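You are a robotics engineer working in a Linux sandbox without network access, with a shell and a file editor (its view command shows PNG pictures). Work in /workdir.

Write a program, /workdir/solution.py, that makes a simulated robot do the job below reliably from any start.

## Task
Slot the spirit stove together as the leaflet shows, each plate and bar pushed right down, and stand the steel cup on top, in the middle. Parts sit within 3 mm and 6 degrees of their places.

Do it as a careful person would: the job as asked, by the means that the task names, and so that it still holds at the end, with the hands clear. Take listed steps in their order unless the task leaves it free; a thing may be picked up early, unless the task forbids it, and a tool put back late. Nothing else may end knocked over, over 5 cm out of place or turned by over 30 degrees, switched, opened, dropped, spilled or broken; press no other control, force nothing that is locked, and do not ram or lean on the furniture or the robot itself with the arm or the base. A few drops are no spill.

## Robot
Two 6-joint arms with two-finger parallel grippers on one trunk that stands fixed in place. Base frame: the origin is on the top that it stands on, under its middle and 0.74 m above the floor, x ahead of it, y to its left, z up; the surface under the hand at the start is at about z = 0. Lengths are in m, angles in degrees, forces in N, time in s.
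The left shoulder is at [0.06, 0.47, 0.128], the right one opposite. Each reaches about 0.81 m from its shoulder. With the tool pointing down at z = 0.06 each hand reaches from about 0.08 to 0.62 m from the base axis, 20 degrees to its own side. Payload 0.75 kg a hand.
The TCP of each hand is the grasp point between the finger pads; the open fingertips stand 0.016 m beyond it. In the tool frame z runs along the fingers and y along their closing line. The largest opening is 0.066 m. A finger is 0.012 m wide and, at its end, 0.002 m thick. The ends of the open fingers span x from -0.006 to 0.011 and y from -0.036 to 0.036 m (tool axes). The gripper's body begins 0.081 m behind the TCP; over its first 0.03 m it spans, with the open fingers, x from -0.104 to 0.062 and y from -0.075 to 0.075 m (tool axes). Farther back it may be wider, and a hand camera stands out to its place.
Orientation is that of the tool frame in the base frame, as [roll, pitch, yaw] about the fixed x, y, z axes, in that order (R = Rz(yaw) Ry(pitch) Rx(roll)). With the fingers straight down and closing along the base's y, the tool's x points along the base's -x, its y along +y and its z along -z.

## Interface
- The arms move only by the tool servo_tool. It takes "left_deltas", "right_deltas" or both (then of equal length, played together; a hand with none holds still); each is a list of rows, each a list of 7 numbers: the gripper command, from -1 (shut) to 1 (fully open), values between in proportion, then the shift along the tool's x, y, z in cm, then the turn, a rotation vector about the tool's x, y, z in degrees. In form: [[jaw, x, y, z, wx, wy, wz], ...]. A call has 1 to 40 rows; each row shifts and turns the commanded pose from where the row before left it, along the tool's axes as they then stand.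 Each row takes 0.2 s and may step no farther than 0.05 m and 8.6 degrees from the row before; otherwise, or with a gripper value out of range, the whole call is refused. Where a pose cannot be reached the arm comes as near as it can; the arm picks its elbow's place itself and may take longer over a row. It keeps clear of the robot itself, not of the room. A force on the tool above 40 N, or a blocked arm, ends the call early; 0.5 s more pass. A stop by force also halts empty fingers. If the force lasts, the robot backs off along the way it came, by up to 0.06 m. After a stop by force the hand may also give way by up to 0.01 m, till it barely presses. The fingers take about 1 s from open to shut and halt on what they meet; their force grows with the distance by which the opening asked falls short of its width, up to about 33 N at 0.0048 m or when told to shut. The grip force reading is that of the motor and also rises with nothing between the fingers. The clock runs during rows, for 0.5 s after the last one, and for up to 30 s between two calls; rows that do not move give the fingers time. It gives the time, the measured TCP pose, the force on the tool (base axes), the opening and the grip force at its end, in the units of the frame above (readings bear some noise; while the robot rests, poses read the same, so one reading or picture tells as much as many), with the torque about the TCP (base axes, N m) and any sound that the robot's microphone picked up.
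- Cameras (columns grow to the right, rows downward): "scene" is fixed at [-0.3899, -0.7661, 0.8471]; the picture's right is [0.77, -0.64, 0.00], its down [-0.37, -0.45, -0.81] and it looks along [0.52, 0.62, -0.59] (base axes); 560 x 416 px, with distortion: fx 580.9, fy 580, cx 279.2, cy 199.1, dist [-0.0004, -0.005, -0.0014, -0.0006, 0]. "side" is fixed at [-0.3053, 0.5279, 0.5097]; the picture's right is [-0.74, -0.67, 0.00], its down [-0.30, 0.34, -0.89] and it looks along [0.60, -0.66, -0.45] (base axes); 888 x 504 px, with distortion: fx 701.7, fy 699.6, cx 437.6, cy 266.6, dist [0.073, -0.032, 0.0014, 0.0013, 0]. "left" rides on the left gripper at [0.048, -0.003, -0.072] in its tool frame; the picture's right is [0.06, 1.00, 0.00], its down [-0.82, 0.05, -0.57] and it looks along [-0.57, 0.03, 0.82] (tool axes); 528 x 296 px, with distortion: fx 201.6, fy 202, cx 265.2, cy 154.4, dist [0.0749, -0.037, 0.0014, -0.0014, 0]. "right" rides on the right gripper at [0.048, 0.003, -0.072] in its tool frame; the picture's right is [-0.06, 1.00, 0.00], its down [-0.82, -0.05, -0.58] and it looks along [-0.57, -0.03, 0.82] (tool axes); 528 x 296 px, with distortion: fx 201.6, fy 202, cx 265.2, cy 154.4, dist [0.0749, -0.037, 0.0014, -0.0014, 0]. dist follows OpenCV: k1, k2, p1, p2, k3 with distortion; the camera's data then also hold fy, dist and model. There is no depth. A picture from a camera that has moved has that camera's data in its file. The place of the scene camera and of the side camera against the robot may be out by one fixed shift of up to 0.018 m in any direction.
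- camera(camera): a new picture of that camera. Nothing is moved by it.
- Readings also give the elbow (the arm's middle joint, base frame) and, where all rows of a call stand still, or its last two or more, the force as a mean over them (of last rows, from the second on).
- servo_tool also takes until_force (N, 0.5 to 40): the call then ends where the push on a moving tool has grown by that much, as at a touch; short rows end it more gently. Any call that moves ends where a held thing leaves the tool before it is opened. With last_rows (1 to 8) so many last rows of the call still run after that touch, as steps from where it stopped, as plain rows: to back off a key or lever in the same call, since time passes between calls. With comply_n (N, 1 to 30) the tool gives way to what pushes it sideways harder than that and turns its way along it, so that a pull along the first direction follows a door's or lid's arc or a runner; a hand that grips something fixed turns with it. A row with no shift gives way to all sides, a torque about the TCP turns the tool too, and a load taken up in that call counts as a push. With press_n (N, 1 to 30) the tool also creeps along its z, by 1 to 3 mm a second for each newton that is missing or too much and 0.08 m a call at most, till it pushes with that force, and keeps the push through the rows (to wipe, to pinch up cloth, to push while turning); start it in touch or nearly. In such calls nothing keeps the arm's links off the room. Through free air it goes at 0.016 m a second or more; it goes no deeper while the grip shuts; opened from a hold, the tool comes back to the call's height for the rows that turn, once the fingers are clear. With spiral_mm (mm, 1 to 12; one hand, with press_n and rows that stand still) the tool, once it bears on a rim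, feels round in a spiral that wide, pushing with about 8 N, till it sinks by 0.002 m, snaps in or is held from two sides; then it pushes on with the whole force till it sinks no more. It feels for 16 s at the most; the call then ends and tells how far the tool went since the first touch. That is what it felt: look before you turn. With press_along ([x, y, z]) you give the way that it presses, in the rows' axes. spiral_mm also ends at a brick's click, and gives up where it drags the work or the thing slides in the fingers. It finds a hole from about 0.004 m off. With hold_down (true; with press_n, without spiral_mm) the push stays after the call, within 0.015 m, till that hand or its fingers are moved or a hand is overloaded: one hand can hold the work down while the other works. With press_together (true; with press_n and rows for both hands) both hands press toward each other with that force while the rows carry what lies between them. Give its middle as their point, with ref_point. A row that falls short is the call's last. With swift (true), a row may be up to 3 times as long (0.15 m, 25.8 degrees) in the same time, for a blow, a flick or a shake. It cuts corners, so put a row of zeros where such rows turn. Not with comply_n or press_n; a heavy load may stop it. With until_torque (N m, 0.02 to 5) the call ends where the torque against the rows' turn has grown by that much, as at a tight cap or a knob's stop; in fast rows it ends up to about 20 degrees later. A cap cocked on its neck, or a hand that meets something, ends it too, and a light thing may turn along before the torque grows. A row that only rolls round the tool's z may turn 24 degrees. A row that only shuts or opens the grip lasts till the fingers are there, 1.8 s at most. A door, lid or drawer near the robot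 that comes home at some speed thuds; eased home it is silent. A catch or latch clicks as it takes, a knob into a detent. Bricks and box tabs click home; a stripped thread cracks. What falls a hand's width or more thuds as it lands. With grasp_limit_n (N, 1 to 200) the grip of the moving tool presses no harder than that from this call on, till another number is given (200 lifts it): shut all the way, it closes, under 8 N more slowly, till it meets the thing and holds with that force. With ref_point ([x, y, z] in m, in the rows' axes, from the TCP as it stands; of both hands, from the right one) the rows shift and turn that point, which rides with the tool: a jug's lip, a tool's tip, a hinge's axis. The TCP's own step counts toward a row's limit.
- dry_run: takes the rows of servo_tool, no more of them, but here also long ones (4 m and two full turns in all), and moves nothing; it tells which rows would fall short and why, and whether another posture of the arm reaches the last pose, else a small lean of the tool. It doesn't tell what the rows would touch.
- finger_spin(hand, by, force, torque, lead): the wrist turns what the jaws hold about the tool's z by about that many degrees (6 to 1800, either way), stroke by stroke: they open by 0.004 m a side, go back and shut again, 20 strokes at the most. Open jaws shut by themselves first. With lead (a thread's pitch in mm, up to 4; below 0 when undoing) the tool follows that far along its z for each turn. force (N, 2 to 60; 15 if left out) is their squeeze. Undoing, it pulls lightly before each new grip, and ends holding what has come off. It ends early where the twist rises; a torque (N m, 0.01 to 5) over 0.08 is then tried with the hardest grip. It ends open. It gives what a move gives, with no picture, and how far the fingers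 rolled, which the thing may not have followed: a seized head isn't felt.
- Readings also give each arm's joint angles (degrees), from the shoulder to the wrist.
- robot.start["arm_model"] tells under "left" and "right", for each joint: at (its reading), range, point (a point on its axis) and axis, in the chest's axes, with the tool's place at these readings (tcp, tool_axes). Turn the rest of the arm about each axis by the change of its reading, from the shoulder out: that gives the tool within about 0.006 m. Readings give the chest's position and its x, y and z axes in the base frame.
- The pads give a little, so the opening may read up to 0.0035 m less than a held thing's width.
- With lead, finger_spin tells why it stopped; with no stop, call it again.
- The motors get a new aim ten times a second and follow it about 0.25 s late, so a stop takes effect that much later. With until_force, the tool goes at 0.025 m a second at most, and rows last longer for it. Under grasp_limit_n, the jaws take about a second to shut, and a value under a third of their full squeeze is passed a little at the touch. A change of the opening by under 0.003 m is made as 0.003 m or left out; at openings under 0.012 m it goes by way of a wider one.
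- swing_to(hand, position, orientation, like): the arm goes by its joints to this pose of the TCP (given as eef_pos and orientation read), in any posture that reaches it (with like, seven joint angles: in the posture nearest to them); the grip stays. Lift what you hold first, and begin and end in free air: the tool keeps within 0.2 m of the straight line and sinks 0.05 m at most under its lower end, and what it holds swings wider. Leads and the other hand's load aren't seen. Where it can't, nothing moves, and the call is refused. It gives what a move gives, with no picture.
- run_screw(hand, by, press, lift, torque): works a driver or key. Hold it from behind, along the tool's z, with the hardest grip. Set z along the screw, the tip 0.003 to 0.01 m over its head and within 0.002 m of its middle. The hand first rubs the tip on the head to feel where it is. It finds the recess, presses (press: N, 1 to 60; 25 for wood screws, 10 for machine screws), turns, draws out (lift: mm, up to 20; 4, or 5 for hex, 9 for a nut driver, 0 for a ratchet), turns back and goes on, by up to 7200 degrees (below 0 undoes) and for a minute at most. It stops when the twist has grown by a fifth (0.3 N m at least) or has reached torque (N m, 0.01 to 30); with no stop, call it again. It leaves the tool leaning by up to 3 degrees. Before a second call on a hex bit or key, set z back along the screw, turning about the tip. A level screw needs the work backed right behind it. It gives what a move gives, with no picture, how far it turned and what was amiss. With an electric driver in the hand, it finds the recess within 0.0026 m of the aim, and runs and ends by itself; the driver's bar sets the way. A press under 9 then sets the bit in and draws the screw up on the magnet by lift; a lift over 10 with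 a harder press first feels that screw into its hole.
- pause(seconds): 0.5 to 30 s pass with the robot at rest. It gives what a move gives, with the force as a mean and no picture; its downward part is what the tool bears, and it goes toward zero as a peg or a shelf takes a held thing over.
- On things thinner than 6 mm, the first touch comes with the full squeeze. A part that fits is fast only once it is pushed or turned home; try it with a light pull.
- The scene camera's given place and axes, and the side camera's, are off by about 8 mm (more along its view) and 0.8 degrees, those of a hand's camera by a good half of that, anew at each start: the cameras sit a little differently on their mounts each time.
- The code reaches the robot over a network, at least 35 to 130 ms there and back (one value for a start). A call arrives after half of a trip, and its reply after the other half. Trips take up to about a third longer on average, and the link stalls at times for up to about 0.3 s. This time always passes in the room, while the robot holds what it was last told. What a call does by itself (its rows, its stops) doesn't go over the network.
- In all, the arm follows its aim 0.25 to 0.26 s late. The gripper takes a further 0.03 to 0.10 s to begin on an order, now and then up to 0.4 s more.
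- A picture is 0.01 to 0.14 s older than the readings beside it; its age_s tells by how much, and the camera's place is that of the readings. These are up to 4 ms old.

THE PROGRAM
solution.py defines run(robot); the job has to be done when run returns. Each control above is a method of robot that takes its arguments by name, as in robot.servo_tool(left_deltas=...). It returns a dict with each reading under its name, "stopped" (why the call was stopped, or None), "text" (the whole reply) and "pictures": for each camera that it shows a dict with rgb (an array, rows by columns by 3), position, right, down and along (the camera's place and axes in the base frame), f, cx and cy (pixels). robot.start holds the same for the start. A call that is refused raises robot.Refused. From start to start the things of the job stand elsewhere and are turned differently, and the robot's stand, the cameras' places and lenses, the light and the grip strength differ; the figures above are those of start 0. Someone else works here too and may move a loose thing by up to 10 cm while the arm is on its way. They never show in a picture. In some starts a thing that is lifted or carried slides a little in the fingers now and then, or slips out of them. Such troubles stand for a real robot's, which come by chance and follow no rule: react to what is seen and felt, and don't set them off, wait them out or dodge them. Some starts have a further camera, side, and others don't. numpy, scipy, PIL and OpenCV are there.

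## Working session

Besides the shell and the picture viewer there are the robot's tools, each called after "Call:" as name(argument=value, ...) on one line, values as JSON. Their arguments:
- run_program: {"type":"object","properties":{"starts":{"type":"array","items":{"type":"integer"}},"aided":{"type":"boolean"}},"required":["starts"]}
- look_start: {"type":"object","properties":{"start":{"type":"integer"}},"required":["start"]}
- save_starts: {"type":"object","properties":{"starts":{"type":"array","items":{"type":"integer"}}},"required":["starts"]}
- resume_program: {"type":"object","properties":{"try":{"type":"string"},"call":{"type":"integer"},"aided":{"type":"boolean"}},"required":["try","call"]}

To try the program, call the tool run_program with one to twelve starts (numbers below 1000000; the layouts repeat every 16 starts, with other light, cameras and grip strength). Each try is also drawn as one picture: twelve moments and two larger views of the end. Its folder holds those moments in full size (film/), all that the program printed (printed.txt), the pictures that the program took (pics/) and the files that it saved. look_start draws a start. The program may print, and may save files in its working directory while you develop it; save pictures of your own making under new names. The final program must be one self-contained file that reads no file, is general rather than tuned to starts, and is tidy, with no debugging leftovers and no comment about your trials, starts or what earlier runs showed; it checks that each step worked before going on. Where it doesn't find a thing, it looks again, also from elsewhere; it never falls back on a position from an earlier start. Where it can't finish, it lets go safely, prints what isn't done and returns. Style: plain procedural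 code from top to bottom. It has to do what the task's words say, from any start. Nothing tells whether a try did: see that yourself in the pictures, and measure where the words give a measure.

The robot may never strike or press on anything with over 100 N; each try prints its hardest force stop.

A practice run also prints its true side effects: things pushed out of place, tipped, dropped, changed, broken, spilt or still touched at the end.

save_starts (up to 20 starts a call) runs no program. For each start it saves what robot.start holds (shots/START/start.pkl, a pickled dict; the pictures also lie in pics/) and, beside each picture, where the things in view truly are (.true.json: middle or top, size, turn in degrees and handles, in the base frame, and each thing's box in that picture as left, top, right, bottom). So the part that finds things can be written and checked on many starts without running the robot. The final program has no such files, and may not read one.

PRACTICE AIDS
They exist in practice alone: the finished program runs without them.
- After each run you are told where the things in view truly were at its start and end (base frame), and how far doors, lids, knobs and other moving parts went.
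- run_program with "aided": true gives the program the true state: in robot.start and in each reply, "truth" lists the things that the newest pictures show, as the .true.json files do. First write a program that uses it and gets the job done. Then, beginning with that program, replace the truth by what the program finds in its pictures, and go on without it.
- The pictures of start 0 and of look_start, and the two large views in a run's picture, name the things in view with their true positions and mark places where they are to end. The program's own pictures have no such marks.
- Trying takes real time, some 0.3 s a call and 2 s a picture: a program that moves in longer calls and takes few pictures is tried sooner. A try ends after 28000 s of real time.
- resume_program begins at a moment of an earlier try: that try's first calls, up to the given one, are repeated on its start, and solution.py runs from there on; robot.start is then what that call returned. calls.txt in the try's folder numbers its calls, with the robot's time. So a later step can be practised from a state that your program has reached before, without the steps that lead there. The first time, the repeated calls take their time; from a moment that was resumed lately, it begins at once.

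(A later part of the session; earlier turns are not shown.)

```bash
cd /workdir && grep -n "" runs/014_start5/log.txt | sed -n '/take burner/,$p' | cut -d: -f2- | cut -c1-170 | head -230
```

```text
 42   59.6 > take burner
 43   69.1   travel left q [-36.7  27.8  73.2   0.1  79.7 139.1] at [451.8 176.8 106.2] err [ 0.8 -0.  -0.2]
 45   70.1     fit left/burner share 0.73 len 1191 tw [-0.1 -0.2 -1.3  0.8 -0.4 -0.9] chi 1
 46   71.4     steer left z 75.4 err [ 0.5 -0.8  1. ] rot [-0.3 -0.1  0.2] Fz 5.3 w 66.1
 48   72.4     fit left/burner share 0.75 len 1452 tw [ 0.  -0.   0.5  0.1  0.1 -0. ] chi 0
 49   73.5     nudge left [-0.3  0.6 -9.9] got [ 0.2  0.  -8.4] rot [-0.1 -0.   0. ] z 66.9 Fz 5.7 w 66.1
 50   74.5     nudge left [-0.5  0.6 -9.4] got [-0.8  0.2 -9.8] rot [ 0.  -0.1  0. ] z 57.0 Fz 5.2 w 66.1
 51   75.6     nudge left [  0.3   0.4 -14.6] got [  0.5   0.1 -14.6] rot [ 0.   0.1 -0.1] z 42.4 Fz 5.0 w 66.1
 52   76.6     nudge left [ -0.1   0.2 -11. ] got [ -0.4   0.8 -10.9] rot [ 0.  -0.1 -0. ] z 31.6 Fz 5.1 w 66.1
 53   78.1       TRUE spirit burner [451. 180.  19.] in pan [267.7 137.4  19. ] yaw 166.0 tilt 0 foot/top [ 0. 38.]
 53   78.1   jaws left 0 -> 54.2
 54   78.9       TRUE spirit burner [450. 180.  22.] in pan [266.7 137.5  22. ] yaw 166.0 tilt 0 foot/top [ 2. 41.]
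 54   78.9     steer left z 35.7 err [-0.3  0.4 -2.5] rot [ 0.1  0.4 -0.1] Fz -5.3 w 54.2
 55   79.8       TRUE spirit burner [450. 181.  24.] in pan [266.9 138.5  24. ] yaw 166.0 tilt 1 foot/top [ 4. 43.]
 55   79.8     steer left z 44.7 err [-0.8  1.8 -9.6] rot [ 0.8  0.5 -0.1] Fz -7.7 w 54.2
 56   81.8       TRUE spirit burner [448. 179.  72.] in pan [264.6 136.8  72. ] yaw 167.0 tilt 1 foot/top [53. 91.]
 56   81.8     steer left z 85.7 err [-2.4 -0.6 -1.6] rot [0.2 0.5 0.3] Fz -9.1 w 54.2
 56   81.8 > set_down left burner pan
 57   85.5       TRUE spirit burner [207.  13.  75.] in pan [ 5.2  1.4 75. ] yaw -96.0 tilt 2 foot/top [55. 95.]
 57   85.5   travel left q [-72.5  28.5  76.7   0.3  75.7   7. ] at [209.9   7.5  87. ] err [4.5 2.4 3.2]
 58   86.4       TRUE spirit burner [201.   7.  61.] in pan [-1.5 -3.8 61. ] yaw -96.0 tilt 1 foot/top [41. 80.]
 58   86.4     steer left z 67.8 err [-1.  -3.   4.8] rot [-0.5 -0.1  0. ] Fz 4.8 w 54.2
 58   86.4 > go_and_watch right
 59   89.3       TRUE spirit burner [201.   8.  59.] in pan [-1.4 -2.9 59. ] yaw -96.0 tilt 1 foot/top [40. 79.]
 59   89.3   travel right q [ 73.3 -31.9 131.9  -0.2  45.3   2. ] at [ 153.5 -181.9  196.8] err [ 4.1 -0.3 -0.1]
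 61   90.4     fit right/pan share 0.55 len 1766 tw [ 0.2 -0.   0.1 -0.8 -0.  -1.5] chi 4
 61   90.4     fit right/burner share 0.58 len 315 tw [ 0.7  1.2 -0.  -1.4  1.5 -0.9] chi 1
 62   91.7       TRUE spirit burner [201.  10.  48.] in pan [-1.1 -0.9 48. ] yaw -96.0 tilt 1 foot/top [29. 68.]
 62   91.7     steer left z 58.1 err [-0.7 -0.   2.2] rot [ 0.1 -0.   0.1] Fz 4.6 w 54.2
 63   92.6       TRUE spirit burner [201.  10.  41.] in pan [-1.1 -0.9 41. ] yaw -96.0 tilt 1 foot/top [21. 61.]
 63   92.6     nudge left [ 0.7 -0.  -8.2] got [ 0.4 -0.3 -7.5] rot [-0.1 -0.  -0.1] z 52.7 Fz 5.4 w 54.2
 64   93.7       TRUE spirit burner [201.  10.  40.] in pan [-1.1 -0.9 40. ] yaw -96.0 tilt 1 foot/top [20. 60.]
 65   93.7     fit right/pan share 0.56 len 1635 tw [-0.  -0.   0.1  0.3 -0.1 -0. ] chi 1
 65   93.7     fit right/burner share 0.64 len 309 tw [-0.  -0.9 -0.  -0.8  0.9 -1.6] chi 2
 66   94.6       TRUE spirit burner [201.  10.  37.] in pan [-1.1 -0.9 37. ] yaw -96.0 tilt 1 foot/top [18. 57.]
 66   94.6     nudge left [ 0.2 -0.5 -1.9] got [ 0.3 -0.4 -2.5] rot [0.1 0.  0.1] z 49.0 Fz 4.3 w 54.2
 68   95.6     fit right/pan share 0.53 len 1608 tw [-0.  -0.   0.2  0.  -0.2  0.1] chi 1
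 68   95.6     fit right/burner share 0.61 len 310 tw [-0.1  0.2 -0.  -2.2  0.8 -1.9] chi 2
 68   95.6   offset burner [ 1.2 10.3 10.5]
 69   96.5     nudge left [-0.2 -0.9  0.6] got [-0.2  0.1 -0.2] rot [-0.   0.1  0. ] z 48.3 Fz 0.0 w 54.2
 71   97.6     fit right/pan share 0.53 len 1602 tw [-0.  -0.   0.  -0.3  0.1  0. ] chi 1
 71   97.6     fit right/burner share 0.61 len 311 tw [ 0.2  0.4 -0.  -1.7  1.  -1.5] chi 2
 71   97.6   offset burner [1.7 9.6 9.7]
 72   98.5     nudge left [-0.2 -1.5  0.8] got [-0.1  0.  -0.1] rot [0. 0. 0.] z 48.0 Fz -0.1 w 54.2
 73   99.2       TRUE spirit burner [201.  11.  34.] in pan [-1.   0.1 34. ] yaw -96.0 tilt 1 foot/top [14. 53.]
 73   99.2     nudge left [-0.1 -0.6 -3. ] got [-0.   0.4 -2.8] rot [ 0.4  0.1 -0. ] z 45.1 Fz -0.8 w 54.2
 74  100.0       TRUE spirit burner [201.  10.  30.] in pan [-1.1 -0.9 30. ] yaw -96.0 tilt 1 foot/top [11. 50.]
 74  100.0     nudge left [-0.  -0.8 -3. ] got [-0.2 -0.3 -3.5] rot [0.2 0.  0. ] z 41.6 Fz 0.5 w 54.2
 75  100.8       TRUE spirit burner [201.  10.  29.] in pan [-1.1 -0.9 29. ] yaw -96.0 tilt 1 foot/top [ 9. 49.]
 75  100.8     nudge left [ 0.1 -0.8 -3. ] got [ 0.3 -0.5 -1.3] rot [0. 0. 0.] z 40.3 Fz 3.1 w 54.2
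 76  101.5     nudge left [-0.1 -0.6 -3. ] got [-0.  -0.1 -0. ] rot [ 0.  -0.  -0.1] z 40.3 Fz 7.1 w 54.2
 77  102.3     nudge left [ 0.  0. -3.] got [ 0.1 -0.  -0. ] rot [ 0.  -0.  -0.1] z 40.3 Fz 14.5 w 54.2
 78  103.0     nudge left [ 0.  0. -3.] got [ 0.2 -0.  -0. ] rot [ 0.  -0.  -0.1] z 40.3 Fz 17.0 w 54.2
 79  104.0     nudge left [0.  0.  8.9] got [ 0.1  0.  -0.1] rot [ 0. -0. -0.] z 40.2 Fz 1.6 w 54.2
 79  104.0   pressed at 1.9
 81  105.0     fit right/pan share 0.51 len 1593 tw [-0.  -0.   0.2  0.5 -0.1 -0. ] chi 2
 81  105.0     fit right/burner share 0.65 len 269 tw [ 0.5  0.6 -0.  -0.2  0.2  0. ] chi 1
 81  105.0   offset burner [1.5 1.7 2.2]
 82  106.1       TRUE spirit burner [202.  12.  25.] in pan [ 0.1  1.  25. ] yaw -96.0 tilt 0 foot/top [ 6. 44.]
 82  106.1   jaws left 66 -> 66.1
 83  106.9     steer left z 45.3 err [-0.4  0.7 -5.3] rot [ 0.3 -0.  -0. ] Fz -3.8 w 66.1
 84  107.9     steer left z 57.3 err [ -0.5   1.2 -11.5] rot [1.1 0.3 0. ] Fz -8.5 w 66.1
 85  109.6     steer left z 99.3 err [-0.7  1.5  0.1] rot [-0.2  0.1  0. ] Fz -7.1 w 66.1
 87  110.7     fit right/pan share 0.53 len 2308 tw [ 0.1 -0.  -0.  -0.2 -0.3 -0.1] chi 1
 87  110.7     fit right/burner share 0.61 len 361 tw [-0.4  1.6  0.  -0.2 -1.   0.4] chi 3
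 87  110.7 SET burner [ 0.1  0.9  0.  -0.1 -0.4 -0. ]
 87  110.7 plan flame ring cost 0.0 left left [0. 0. 5.]/0
 87  110.7 > take flame ring
 88  113.1   travel left q [-51.9  33.   66.8  -0.1  81.1   0.2] at [371.9  65.2 105.1] err [-2.  -1.7  9.8]
 90  114.1     fit left/flame ring share 0.66 len 624 tw [-0.   0.  -0.4 -1.   0.3 -0.6] chi 3
 91  115.7     steer left z 53.2 err [ 1.2 -1.2  1. ] rot [-0.5  0.2  0.3] Fz 4.6 w 66.1
 93  116.8     fit left/flame ring share 0.56 len 818 tw [ 0.  -0.1  0.6  0.4 -0.1 -0.8] chi 5
 94  117.8     nudge left [ -1.    0.5 -11. ] got [ -0.9   1.  -10.3] rot [-0.1 -0.1  0. ] z 43.9 Fz 6.1 w 66.1
 95  118.8     nudge left [-0.1 -0.5 -8.7] got [-0.   0.2 -8.1] rot [0. 0. 0.] z 35.8 Fz 4.4 w 66.1
 96  119.8     nudge left [ -0.1  -0.7 -10.2] got [  0.5  -0.9 -10.1] rot [0. 0. 0.] z 25.8 Fz 5.3 w 66.1
 97  120.5     nudge left [-0.5  0.1 -5.6] got [-0.1  0.2 -6. ] rot [0. 0. 0.] z 19.7 Fz 5.0 w 66.1
 98  122.2       TRUE flame ring [368.  73.   8.] in pan [172.3  41.3   8. ] yaw -160.0 tilt 0 foot/top [ 0. 16.]
 98  122.2   jaws left 0 -> 48.4
 99  122.9       TRUE flame ring [367.  75.   9.] in pan [171.6  43.4   9. ] yaw -160.0 tilt 1 foot/top [ 0. 17.]
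 99  122.9     steer left z 24.2 err [-1.8  1.6 -4.4] rot [ 0.6  0.5 -0. ] Fz -4.7 w 48.4
100  123.9       TRUE flame ring [367.  73.  13.] in pan [171.3  41.4  13. ] yaw -160.0 tilt 1 foot/top [ 5. 22.]
100  123.9     steer left z 33.2 err [-1.4  0.4 -8.5] rot [ 0.7  0.7 -0.1] Fz -8.5 w 48.4
101  125.8       TRUE flame ring [369.  73.  61.] in pan [173.3  41.2  61. ] yaw -160.0 tilt 0 foot/top [53. 69.]
101  125.8     steer left z 74.2 err [ 1.   0.5 -1.7] rot [ 0.1  0.2 -0.2] Fz -8.4 w 48.4
101  125.8 > set_down left flame ring pan
102  128.0       TRUE flame ring [205.  11.  93.] in pan [ 3.  -0.4 93. ] yaw 174.0 tilt 1 foot/top [ 85. 102.]
102  128.0   travel left q [-72.4  27.7  74.5  -0.1  78.9   6.8] at [208.7   4.4 105.3] err [ 3.1 -0.6  1.6]
103  129.0       TRUE flame ring [200.   9.  85.] in pan [-2.2 -1.7 85. ] yaw 173.0 tilt 1 foot/top [77. 94.]
103  129.0     steer left z 87.6 err [-2.1 -1.8  9.6] rot [-1.  -0.2 -0.3] Fz 5.3 w 48.4
103  129.0 > go_and_watch right
104  130.2   travel right q [ 73.4 -32.3 127.1  -0.2  50.7   1.8] at [ 148.6 -181.2  223.1] err [-0.2 -0.  -1.1]
105  131.3       TRUE flame ring [200.  10.  85.] in pan [-2.1 -0.7 85. ] yaw 173.0 tilt 1 foot/top [76. 93.]
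106  131.3     fit right/pan share 0.54 len 2218 tw [ 0.  -0.   0.1 -0.1  0.6 -0.2] chi 1
106  131.3     fit right/flame ring share 0.54 len 175 tw [-0.4  0.2 -0.   0.4  0.3  0.2] chi 0
107  132.6       TRUE flame ring [202.  12.  68.] in pan [ 0.1  1.  68. ] yaw 173.0 tilt 1 foot/top [60. 76.]
107  132.6     steer left z 77.6 err [0.3 0.4 1.6] rot [-0.1 -0.2  0.1] Fz 5.4 w 48.4
108  133.6       TRUE flame ring [202.  11.  60.] in pan [ 0.  0. 60.] yaw 173.0 tilt 1 foot/top [52. 68.]
108  133.6     nudge left [-0.4 -0.3 -7.6] got [ 0.4 -0.8 -8.2] rot [0. 0. 0.] z 71.0 Fz 5.9 w 48.4
109  134.6       TRUE flame ring [202.  11.  59.] in pan [ 0.  0. 59.] yaw 173.0 tilt 1 foot/top [51. 67.]
110  134.6     fit right/pan share 0.52 len 2031 tw [-0.   0.  -0.  -0.1  0.1  0.1] chi 0
110  134.6     fit right/flame ring share 0.60 len 177 tw [-0.2 -0.9  0.   2.1 -0.4 -2.2] chi 41
111  135.5       TRUE flame ring [201.  15.  54.] in pan [-0.5  4.1 54. ] yaw 173.0 tilt 1 foot/top [46. 63.]
111  135.5     nudge left [-0.1  2.6  0.2] got [-0.9  3.5 -5. ] rot [0.7 0.2 0. ] z 65.4 Fz 2.5 w 48.4
113  136.6     fit right/pan share 0.52 len 1945 tw [-0.   0.   0.  -0.3 -0.1  0.2] chi 1
113  136.6     fit right/flame ring share 0.61 len 168 tw [ 0.3  0.3  0.  -2.5 -0.9 -0.6] chi 10
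113  136.6   offset flame ring [3.4 6.8 7. ]
114  137.7       TRUE flame ring [201.  15.  57.] in pan [-0.5  4.1 57. ] yaw 173.0 tilt 1 foot/top [48. 65.]
114  137.7     nudge left [ 1.5 -3.   5.1] got [ 0.2 -0.4  3.3] rot [ 0.1  0.  -0. ] z 68.2 Fz -3.2 w 48.4
115  138.8       TRUE flame ring [201.  14.  57.] in pan [-0.6  3.1 57. ] yaw 173.0 tilt 1 foot/top [49. 66.]
116  138.8     fit right/pan share 0.51 len 2019 tw [-0.  -0.  -0.1 -0.1 -0.3 -0.1] chi 1
116  138.8     fit right/flame ring share 0.62 len 169 tw [-1.3 -5.2 -0.   0.4  0.1  0.8] chi 37
116  138.8   offset flame ring [ 3.5  9.  13.5]
117  139.7       TRUE flame ring [203.  12.  61.] in pan [ 1.1  0.9 61. ] yaw 173.0 tilt 6 foot/top [50. 72.]
117  139.7     steer left z 68.2 err [0.1 0.3 3.4] rot [-0.4  0.   0.2] Fz -3.3 w 48.4
118  140.4       TRUE flame ring [203.  12.  60.] in pan [ 1.1  0.9 60. ] yaw 173.0 tilt 6 foot/top [49. 71.]
118  140.4     nudge left [-0.  -0.1 -3. ] got [ 0.1 -0.2 -1.2] rot [ 0.3 -0.  -0. ] z 70.4 Fz 2.1 w 48.4
119  141.2       TRUE flame ring [203.  10.  58.] in pan [ 0.9 -1.1 58. ] yaw 173.0 tilt 6 foot/top [47. 69.]
119  141.2     nudge left [ 0.  0. -3.] got [ 0.5 -1.3 -1.5] rot [-0.3 -0.1 -0. ] z 68.9 Fz 3.9 w 48.4
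120  141.9       TRUE flame ring [203.   9.  55.] in pan [ 0.7 -2.1 55. ] yaw 173.0 tilt 6 foot/top [44. 66.]
120  141.9     nudge left [ 0. -0. -3.] got [ 0.2 -1.5 -3. ] rot [-0.2 -0.   0. ] z 65.9 Fz 4.9 w 48.4
121  142.8       TRUE flame ring [203.   9.  52.] in pan [ 0.7 -2.1 52. ] yaw 173.0 tilt 6 foot/top [41. 63.]
121  142.8     nudge left [ 0. -0. -3.] got [ 0.3 -0.3 -2.9] rot [0. 0. 0.] z 63.0 Fz 5.1 w 48.4
122  143.6       TRUE spirit burner [202.  11.  25.] in pan [ 0.  0. 25.] yaw -96.0 tilt 0 foot/top [ 6. 44.]
122  143.6       TRUE flame ring [203.   8.  49.] in pan [ 0.6 -3.1 49. ] yaw 173.0 tilt 6 foot/top [39. 60.]
122  143.6     nudge left [ 0. -0. -3.] got [-1.   0.1 -2.8] rot [-0.1 -0.  -0.1] z 60.2 Fz 6.9 w 48.4
123  144.3       TRUE spirit burner [203.  11.  25.] in pan [ 1.  -0.1 25. ] yaw -96.0 tilt 1 foot/top [ 6. 45.]
123  144.3       TRUE flame ring [202.   9.  47.] in pan [-0.2 -2.  47. ] yaw 173.0 tilt 6 foot/top [36. 57.]
123  144.3     nudge left [ 0. -0. -3.] got [-0.4  0.5 -3.1] rot [0. 0. 0.] z 57.0 Fz 9.5 w 48.4
124  145.1       TRUE spirit burner [203.  10.  26.] in pan [ 0.9 -1.1 26. ] yaw -96.0 tilt 2 foot/top [ 6. 46.]
124  145.1       TRUE flame ring [202.   8.  46.] in pan [-0.4 -3.  46. ] yaw 173.0 tilt 6 foot/top [36. 57.]
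124  145.1     nudge left [-0. -0. -3.] got [ 0.1 -0.8 -0.1] rot [-0.2 -0.1 -0. ] z 57.0 Fz 9.2 w 48.4
125  145.8       TRUE spirit burner [202.   9.  27.] in pan [-0.2 -2.  27. ] yaw -96.0 tilt 5 foot/top [ 5. 49.]
125  145.8       TRUE flame ring [202.   7.  46.] in pan [-0.5 -4.  46. ] yaw 173.0 tilt 5 foot/top [35. 56.]
125  145.8     nudge left [-0. -0. -3.] got [-0.4 -1.3 -0.3] rot [-0.3  0.  -0.1] z 56.7 Fz 14.3 w 48.4
126  146.8       TRUE spirit burner [202.  10.  26.] in pan [-0.1 -1.  26. ] yaw -96.0 tilt 2 foot/top [ 6. 46.]
126  146.8       TRUE flame ring [202.   8.  46.] in pan [-0.4 -3.  46. ] yaw 173.0 tilt 5 foot/top [36. 56.]
126  146.8     nudge left [0.  0.  6.4] got [ 0.4  1.2 -0. ] rot [ 0.2 -0.1 -0. ] z 56.7 Fz 6.0 w 48.4
126  146.8   pressed at -0.1
127  147.8       TRUE spirit burner [203.  10.  26.] in pan [ 0.9 -1.1 26. ] yaw -96.0 tilt 1 foot/top [ 6. 45.]
128  147.8     fit right/pan share 0.54 len 1620 tw [-0.   0.   0.1  0.1  0.2  0. ] chi 1
128  147.8     fit right/flame ring share 0.69 len 67 tw [-0.4 -0.8 -0.  -0.7  0.5  1.1] chi 7
128  147.8   offset flame ring [ 1.3 -1.9 -1.2]
129  149.1       TRUE flame ring [202.  10.  44.] in pan [-0.1 -1.  44. ] yaw 174.0 tilt 0 foot/top [36. 52.]
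129  149.1   jaws left 66 -> 66.1
130  149.9     steer left z 61.7 err [-0.6  1.9 -5.8] rot [0.7 0.2 0. ] Fz -3.4 w 66.1
131  150.8     steer left z 73.7 err [-0.6  2.1 -8.9] rot [1.4 0.4 0.1] Fz -6.7 w 66.1
132  152.7     steer left z 115.7 err [ 0.   0.8 -1.7] rot [ 0.  -0.2 -0. ] Fz -7.6 w 66.1
134  153.7     fit right/pan share 0.55 len 2372 tw [ 0.   0.   0.1  0.2 -0.3 -0. ] chi 1
134  153.7     fit right/flame ring share 0.64 len 191 tw [ 0.8  1.7 -0.   0.8  0.9  0.2] chi 6
134  153.7 SET flame ring [ 0.1  1.1  0.   0.5  0.6 -0.1]
134  153.7 plan first side plate cost 0.4 left left [ 0.  0. 57.]/0
134  153.7 plan second side plate cost 0.3 right right [ 0.  0. 57.]/0
134  153.7 plan first side plate cost 0.7 left left [ 0.   0.  57.8]/-12
134  153.7 plan second side plate cost 0.8 right right [ 0.   0.  57.8]/-12
134  153.7 plan first side plate cost 0.4 left left [ 0.  0. 57.]/0
134  153.7 > take first side plate
135  157.7   travel left q [-52.6  -8.2 112.7   0.1  76.6 -65.1] at [246.6 223.  164.9] err [-0.  -1.4  5.1]
137  158.8     fit left/first rack share 0.71 len 3580 tw [ 0.2  0.1 -0.1 -0.5 -0.5  1. ] chi 7
138  160.3     steer left z 125.8 err [1.6 1.2 2.6] rot [-0.3 -0.2  0.4] Fz 5.9 w 26.1
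140  161.4     fit left/first rack share 0.76 len 3573 tw [ 0.   0.1 -0.   0.1  0.5  0.1] chi 3
141  162.6     nudge left [ -1.3  -1.  -11.5] got [ -1.   -1.2 -10.2] rot [-0.1 -0.1 -0. ] z 117.1 Fz 6.4 w 26.1
142  163.5     nudge left [-0.3  0.2 -9.3] got [-0.6  0.3 -9.2] rot [-0.   0.1 -0. ] z 107.9 Fz 6.1 w 26.1
143  164.7     nudge left [  0.4  -0.1 -13.6] got [ -0.   -1.1 -13.2] rot [ 0.  -0.1 -0. ] z 94.7 Fz 6.1 w 26.1
144  165.6     nudge left [ 0.4  0.9 -9.9] got [ -0.    0.2 -10.1] rot [ 0.  0. -0.] z 84.7 Fz 6.6 w 26.1
145  166.8   jaws left 0 -> 2.6
146  167.6       TRUE side plate [238. 227.  51.] in pan [ 62.1 210.   51. ] yaw 9.0 tilt 0 foot/top [13. 90.]
146  167.6       TRUE vent plate [231. 276.  50.] in pan [ 61.1 259.5  50. ] yaw 9.0 tilt 0 foot/top [12. 88.]
146  167.6       TRUE long pot bar [246. 177.  25.] in pan [ 63.9 159.4  25. ] yaw 9.0 tilt 0 foot/top [12. 38.]
146  167.6       TRUE plate rest [239. 226.  11.] in pan [ 62.9 208.9  11. ] yaw -81.0 tilt 0 foot/top [ 0. 21.]
146  167.6     steer left z 88.6 err [-0.9  1.  -3.8] rot [ 0.4  0.4 -0. ] Fz -10.3 w 2.6
147  168.5       TRUE side plate [238. 227.  63.] in pan [ 62.1 210.   63. ] yaw 9.0 tilt 0 foot/top [ 25. 101.]
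147  168.5       TRUE plate rest [239. 227.  11.] in pan [ 63.  209.9  11. ] yaw -81.0 tilt 0 foot/top [ 0. 21.]
147  168.5     steer left z 97.6 err [-0.6  1.6 -0.5] rot [ 0.4  0.2 -0. ] Fz -9.1 w 2.6
148  170.3       TRUE side plate [239. 225. 104.] in pan [ 62.8 207.9 104. ] yaw 9.0 tilt 0 foot/top [ 66. 142.]
148  170.3     steer left z 138.6 err [ 0.4  0.2 -0.7] rot [-0.1 -0.1 -0.1] Fz -9.3 w 2.6
148  170.3 > set_down left first side plate pan
149  172.2       TRUE side plate [195.  71. 104.] in pan [  0.4  60.4 104. ] yaw 8.0 tilt 1 foot/top [ 66. 142.]
149  172.2   travel left q [-70.4  14.3  89.2   0.   77.5 -81.5] at [200.9  69.6 137.5] err [-0.4  0.7  4. ]
150  173.2       TRUE side plate [196.  68.  86.] in pan [ 1.  57.3 86. ] yaw 7.0 tilt 0 foot/top [ 48. 125.]
150  173.2     steer left z 117.5 err [ 1.6 -2.2  2.5] rot [ 0.  -0.4 -0.2] Fz 5.2 w 2.6
150  173.2 > go_and_watch right 0.11878052918134879
151  175.1   travel right q [ 87.6  -6.9 115.  -22.6  42.9  40.9] at [131.8 -64.4 171.2] err [ 1.9 -1.  -4.2]
152  176.1       TRUE side plate [197.  69.  84.] in pan [ 2.1 58.2 84. ] yaw 7.0 tilt 0 foot/top [ 46. 122.]
153  176.1     fit right/pan share 0.62 len 2955 tw [-0.1  0.  -0.  -1.   0.3 -0. ] chi 3
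153  176.1     fit right/first side plate share 0.74 len 669 tw [-0.6 -0.2 -0.5  0.5  0.3 -0.6] chi 1
154  177.3       TRUE side plate [195.  69.  76.] in pan [ 0.1 58.4 76. ] yaw 8.0 tilt 0 foot/top [ 38. 114.]
154  177.3     steer left z 107.6 err [ 0.8 -0.7  1.9] rot [-0.3 -0.1 -0.1] Fz 4.6 w 2.6
155  178.3       TRUE side plate [194.  70.  68.] in pan [-0.8 59.5 68. ] yaw 8.0 tilt 0 foot/top [ 30. 106.]
155  178.3     nudge left [-0.9  1.  -7.9] got [-1.4  1.  -8. ] rot [ 0.1  0.  -0. ] z 101.5 Fz 6.2 w 2.6
156  179.3       TRUE side plate [194.  71.  67.] in pan [-0.6 60.5 67. ] yaw 8.0 tilt 0 foot/top [ 29. 106.]
157  179.3     fit right/pan share 0.59 len 2769 tw [-0.1 -0.   0.  -0.2  0.1  0. ] chi 2
157  179.3     fit right/first side plate share 0.68 len 642 tw [-1.1  0.   0.2  0.9  0.6 -1.3] chi 11
158  180.3       TRUE side plate [194.  70.  66.] in pan [-0.8 59.5 66. ] yaw 8.0 tilt 0 foot/top [ 27. 104.]
158  180.3     nudge left [ 0.4 -0.5 -2.1] got [ 0.2 -0.7 -1.9] rot [ 0.  -0.1 -0. ] z 99.1 Fz 4.9 w 2.6
159  181.3       TRUE side plate [194.  70.  65.] in pan [-0.8 59.5 65. ] yaw 8.0 tilt 0 foot/top [ 27. 103.]
160  181.3     fit right/pan share 0.60 len 2635 tw [-0.   0.   0.  -0.1 -0.1  0. ] chi 1
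160  181.3     fit right/first side plate share 0.65 len 661 tw [-0.1 -0.2  0.3 -0.5 -1.5  0.3] chi 10
160  181.3   offset first side plate [ 1.  20.7 20.8]
161  182.3       TRUE side plate [194.  70.  64.] in pan [-0.8 59.5 64. ] yaw 8.0 tilt 0 foot/top [ 26. 102.]
161  182.3     nudge left [ 0.4  0.8 -0.8] got [-0.1  0.3 -1.5] rot [ 0.  0. -0.] z 97.2 Fz 5.2 w 2.6
162  183.3       TRUE side plate [194.  70.  63.] in pan [-0.8 59.5 63. ] yaw 8.0 tilt 0 foot/top [ 25. 102.]
163  183.3     fit right/pan share 0.58 len 2624 tw [-0.  -0.   0.  -0.   0.1 -0. ] chi 1
163  183.3     fit right/first side plate share 0.67 len 658 tw [-0.1 -0.   0.  -0.4 -0.5  0.7] chi 2
163  183.3   offset first side plate [ 1.  19.1 19.3]
164  184.3       TRUE side plate [194.  71.  63.] in pan [-0.6 60.5 63. ] yaw 8.0 tilt 0 foot/top [ 25. 101.]
164  184.3     nudge left [0.7 0.4 0.3] got [-0.3  0.3 -0.3] rot [ 0.  0. -0.] z 96.7 Fz 3.0 w 2.6
165  185.1       TRUE side plate [194.  70.  62.] in pan [-0.8 59.5 62. ] yaw 8.0 tilt 0 foot/top [ 24. 101.]
165  185.1     nudge left [ 0.4  0.  -3. ] got [ 0.4 -0.3 -0.6] rot [-0.1 -0.   0. ] z 96.1 Fz 6.3 w 2.6
166  185.8       TRUE side plate [194.  70.  59.] in pan [-0.8 59.5 59. ] yaw 8.0 tilt 0 foot/top [21. 98.]
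166  185.8     nudge left [-0. -0. -3.] got [ 0.1 -0.2 -3.3] rot [ 0.  0. -0.] z 92.8 Fz 4.7 w 2.6
167  186.6       TRUE side plate [194.  70.  56.] in pan [-0.8 59.5 56. ] yaw 7.0 tilt 0 foot/top [18. 94.]
167  186.6     nudge left [-0. -0. -3.] got [-0.2  0.  -3.1] rot [ 0.  -0.  -0.1] z 89.7 Fz 5.2 w 2.6
168  187.3       TRUE side plate [194.  71.  53.] in pan [-0.6 60.5 53. ] yaw 7.0 tilt 0 foot/top [15. 92.]
168  187.3     nudge left [ 0.3  0.3 -3. ] got [ 0.5  0.5 -2.8] rot [0.  0.  0.1] z 86.9 Fz 4.6 w 2.6
169  188.1       TRUE side plate [194.  71.  50.] in pan [-0.6 60.5 50. ] yaw 7.0 tilt 0 foot/top [12. 89.]
169  188.1     nudge left [ 0.1  0.1 -3. ] got [-0.1  0.  -2.9] rot [ 0.  0. -0.] z 83.9 Fz 5.0 w 2.6
170  188.9       TRUE side plate [194.  71.  48.] in pan [-0.6 60.5 48. ] yaw 7.0 tilt 0 foot/top [ 9. 86.]
170  188.9     nudge left [ 0.1  0.1 -3. ] got [ 0.2 -0.2 -2.6] rot [ 0.  0. -0.] z 81.3 Fz 4.9 w 2.6
171  189.6       TRUE side plate [194.  71.  44.] in pan [-0.6 60.5 44. ] yaw 7.0 tilt 0 foot/top [ 6. 83.]
171  189.6     nudge left [ 0.   0.1 -3. ] got [ 0.   0.4 -3.5] rot [-0.1 -0.   0. ] z 77.8 Fz 8.2 w 2.6
172  190.4       TRUE side plate [195.  70.  44.] in pan [ 0.2 59.4 44. ] yaw 7.0 tilt 1 foot/top [ 6. 82.]
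172  190.4     nudge left [ 0.  0. -3.] got [-0.  -0.4 -0.2] rot [-0.1 -0.   0. ] z 77.6 Fz 15.3 w 2.6
173  191.1     nudge left [-0. -0. -3.] got [ 0.  -0.  -0.1] rot [-0.3 -0.1  0. ] z 77.5 Fz 18.6 w 2.6
174  191.9     nudge left [ 0. -0. -3.] got [-0.  -0.1  0. ] rot [-0.2 -0.1 -0.1] z 77.6 Fz 20.8 w 2.6
175  192.8     nudge left [0.  0.  7.9] got [-0.1  0.7 -0. ] rot [ 0.2  0.1 -0. ] z 77.5 Fz 5.2 w 2.6
175  192.8   pressed at -0.2
177  193.9     fit right/pan share 0.60 len 2484 tw [-0.  -0.   0.1  0.1 -0.3 -0.1] chi 2
177  193.9     fit right/first side plate share 0.69 len 515 tw [ 0.3 -0.4  0.2  0.5  0.6 -0.2] chi 3
177  193.9   offset first side plate [ 1.7 -0.5 -0.2]
178  195.3   jaws left 26 -> 25.5
```

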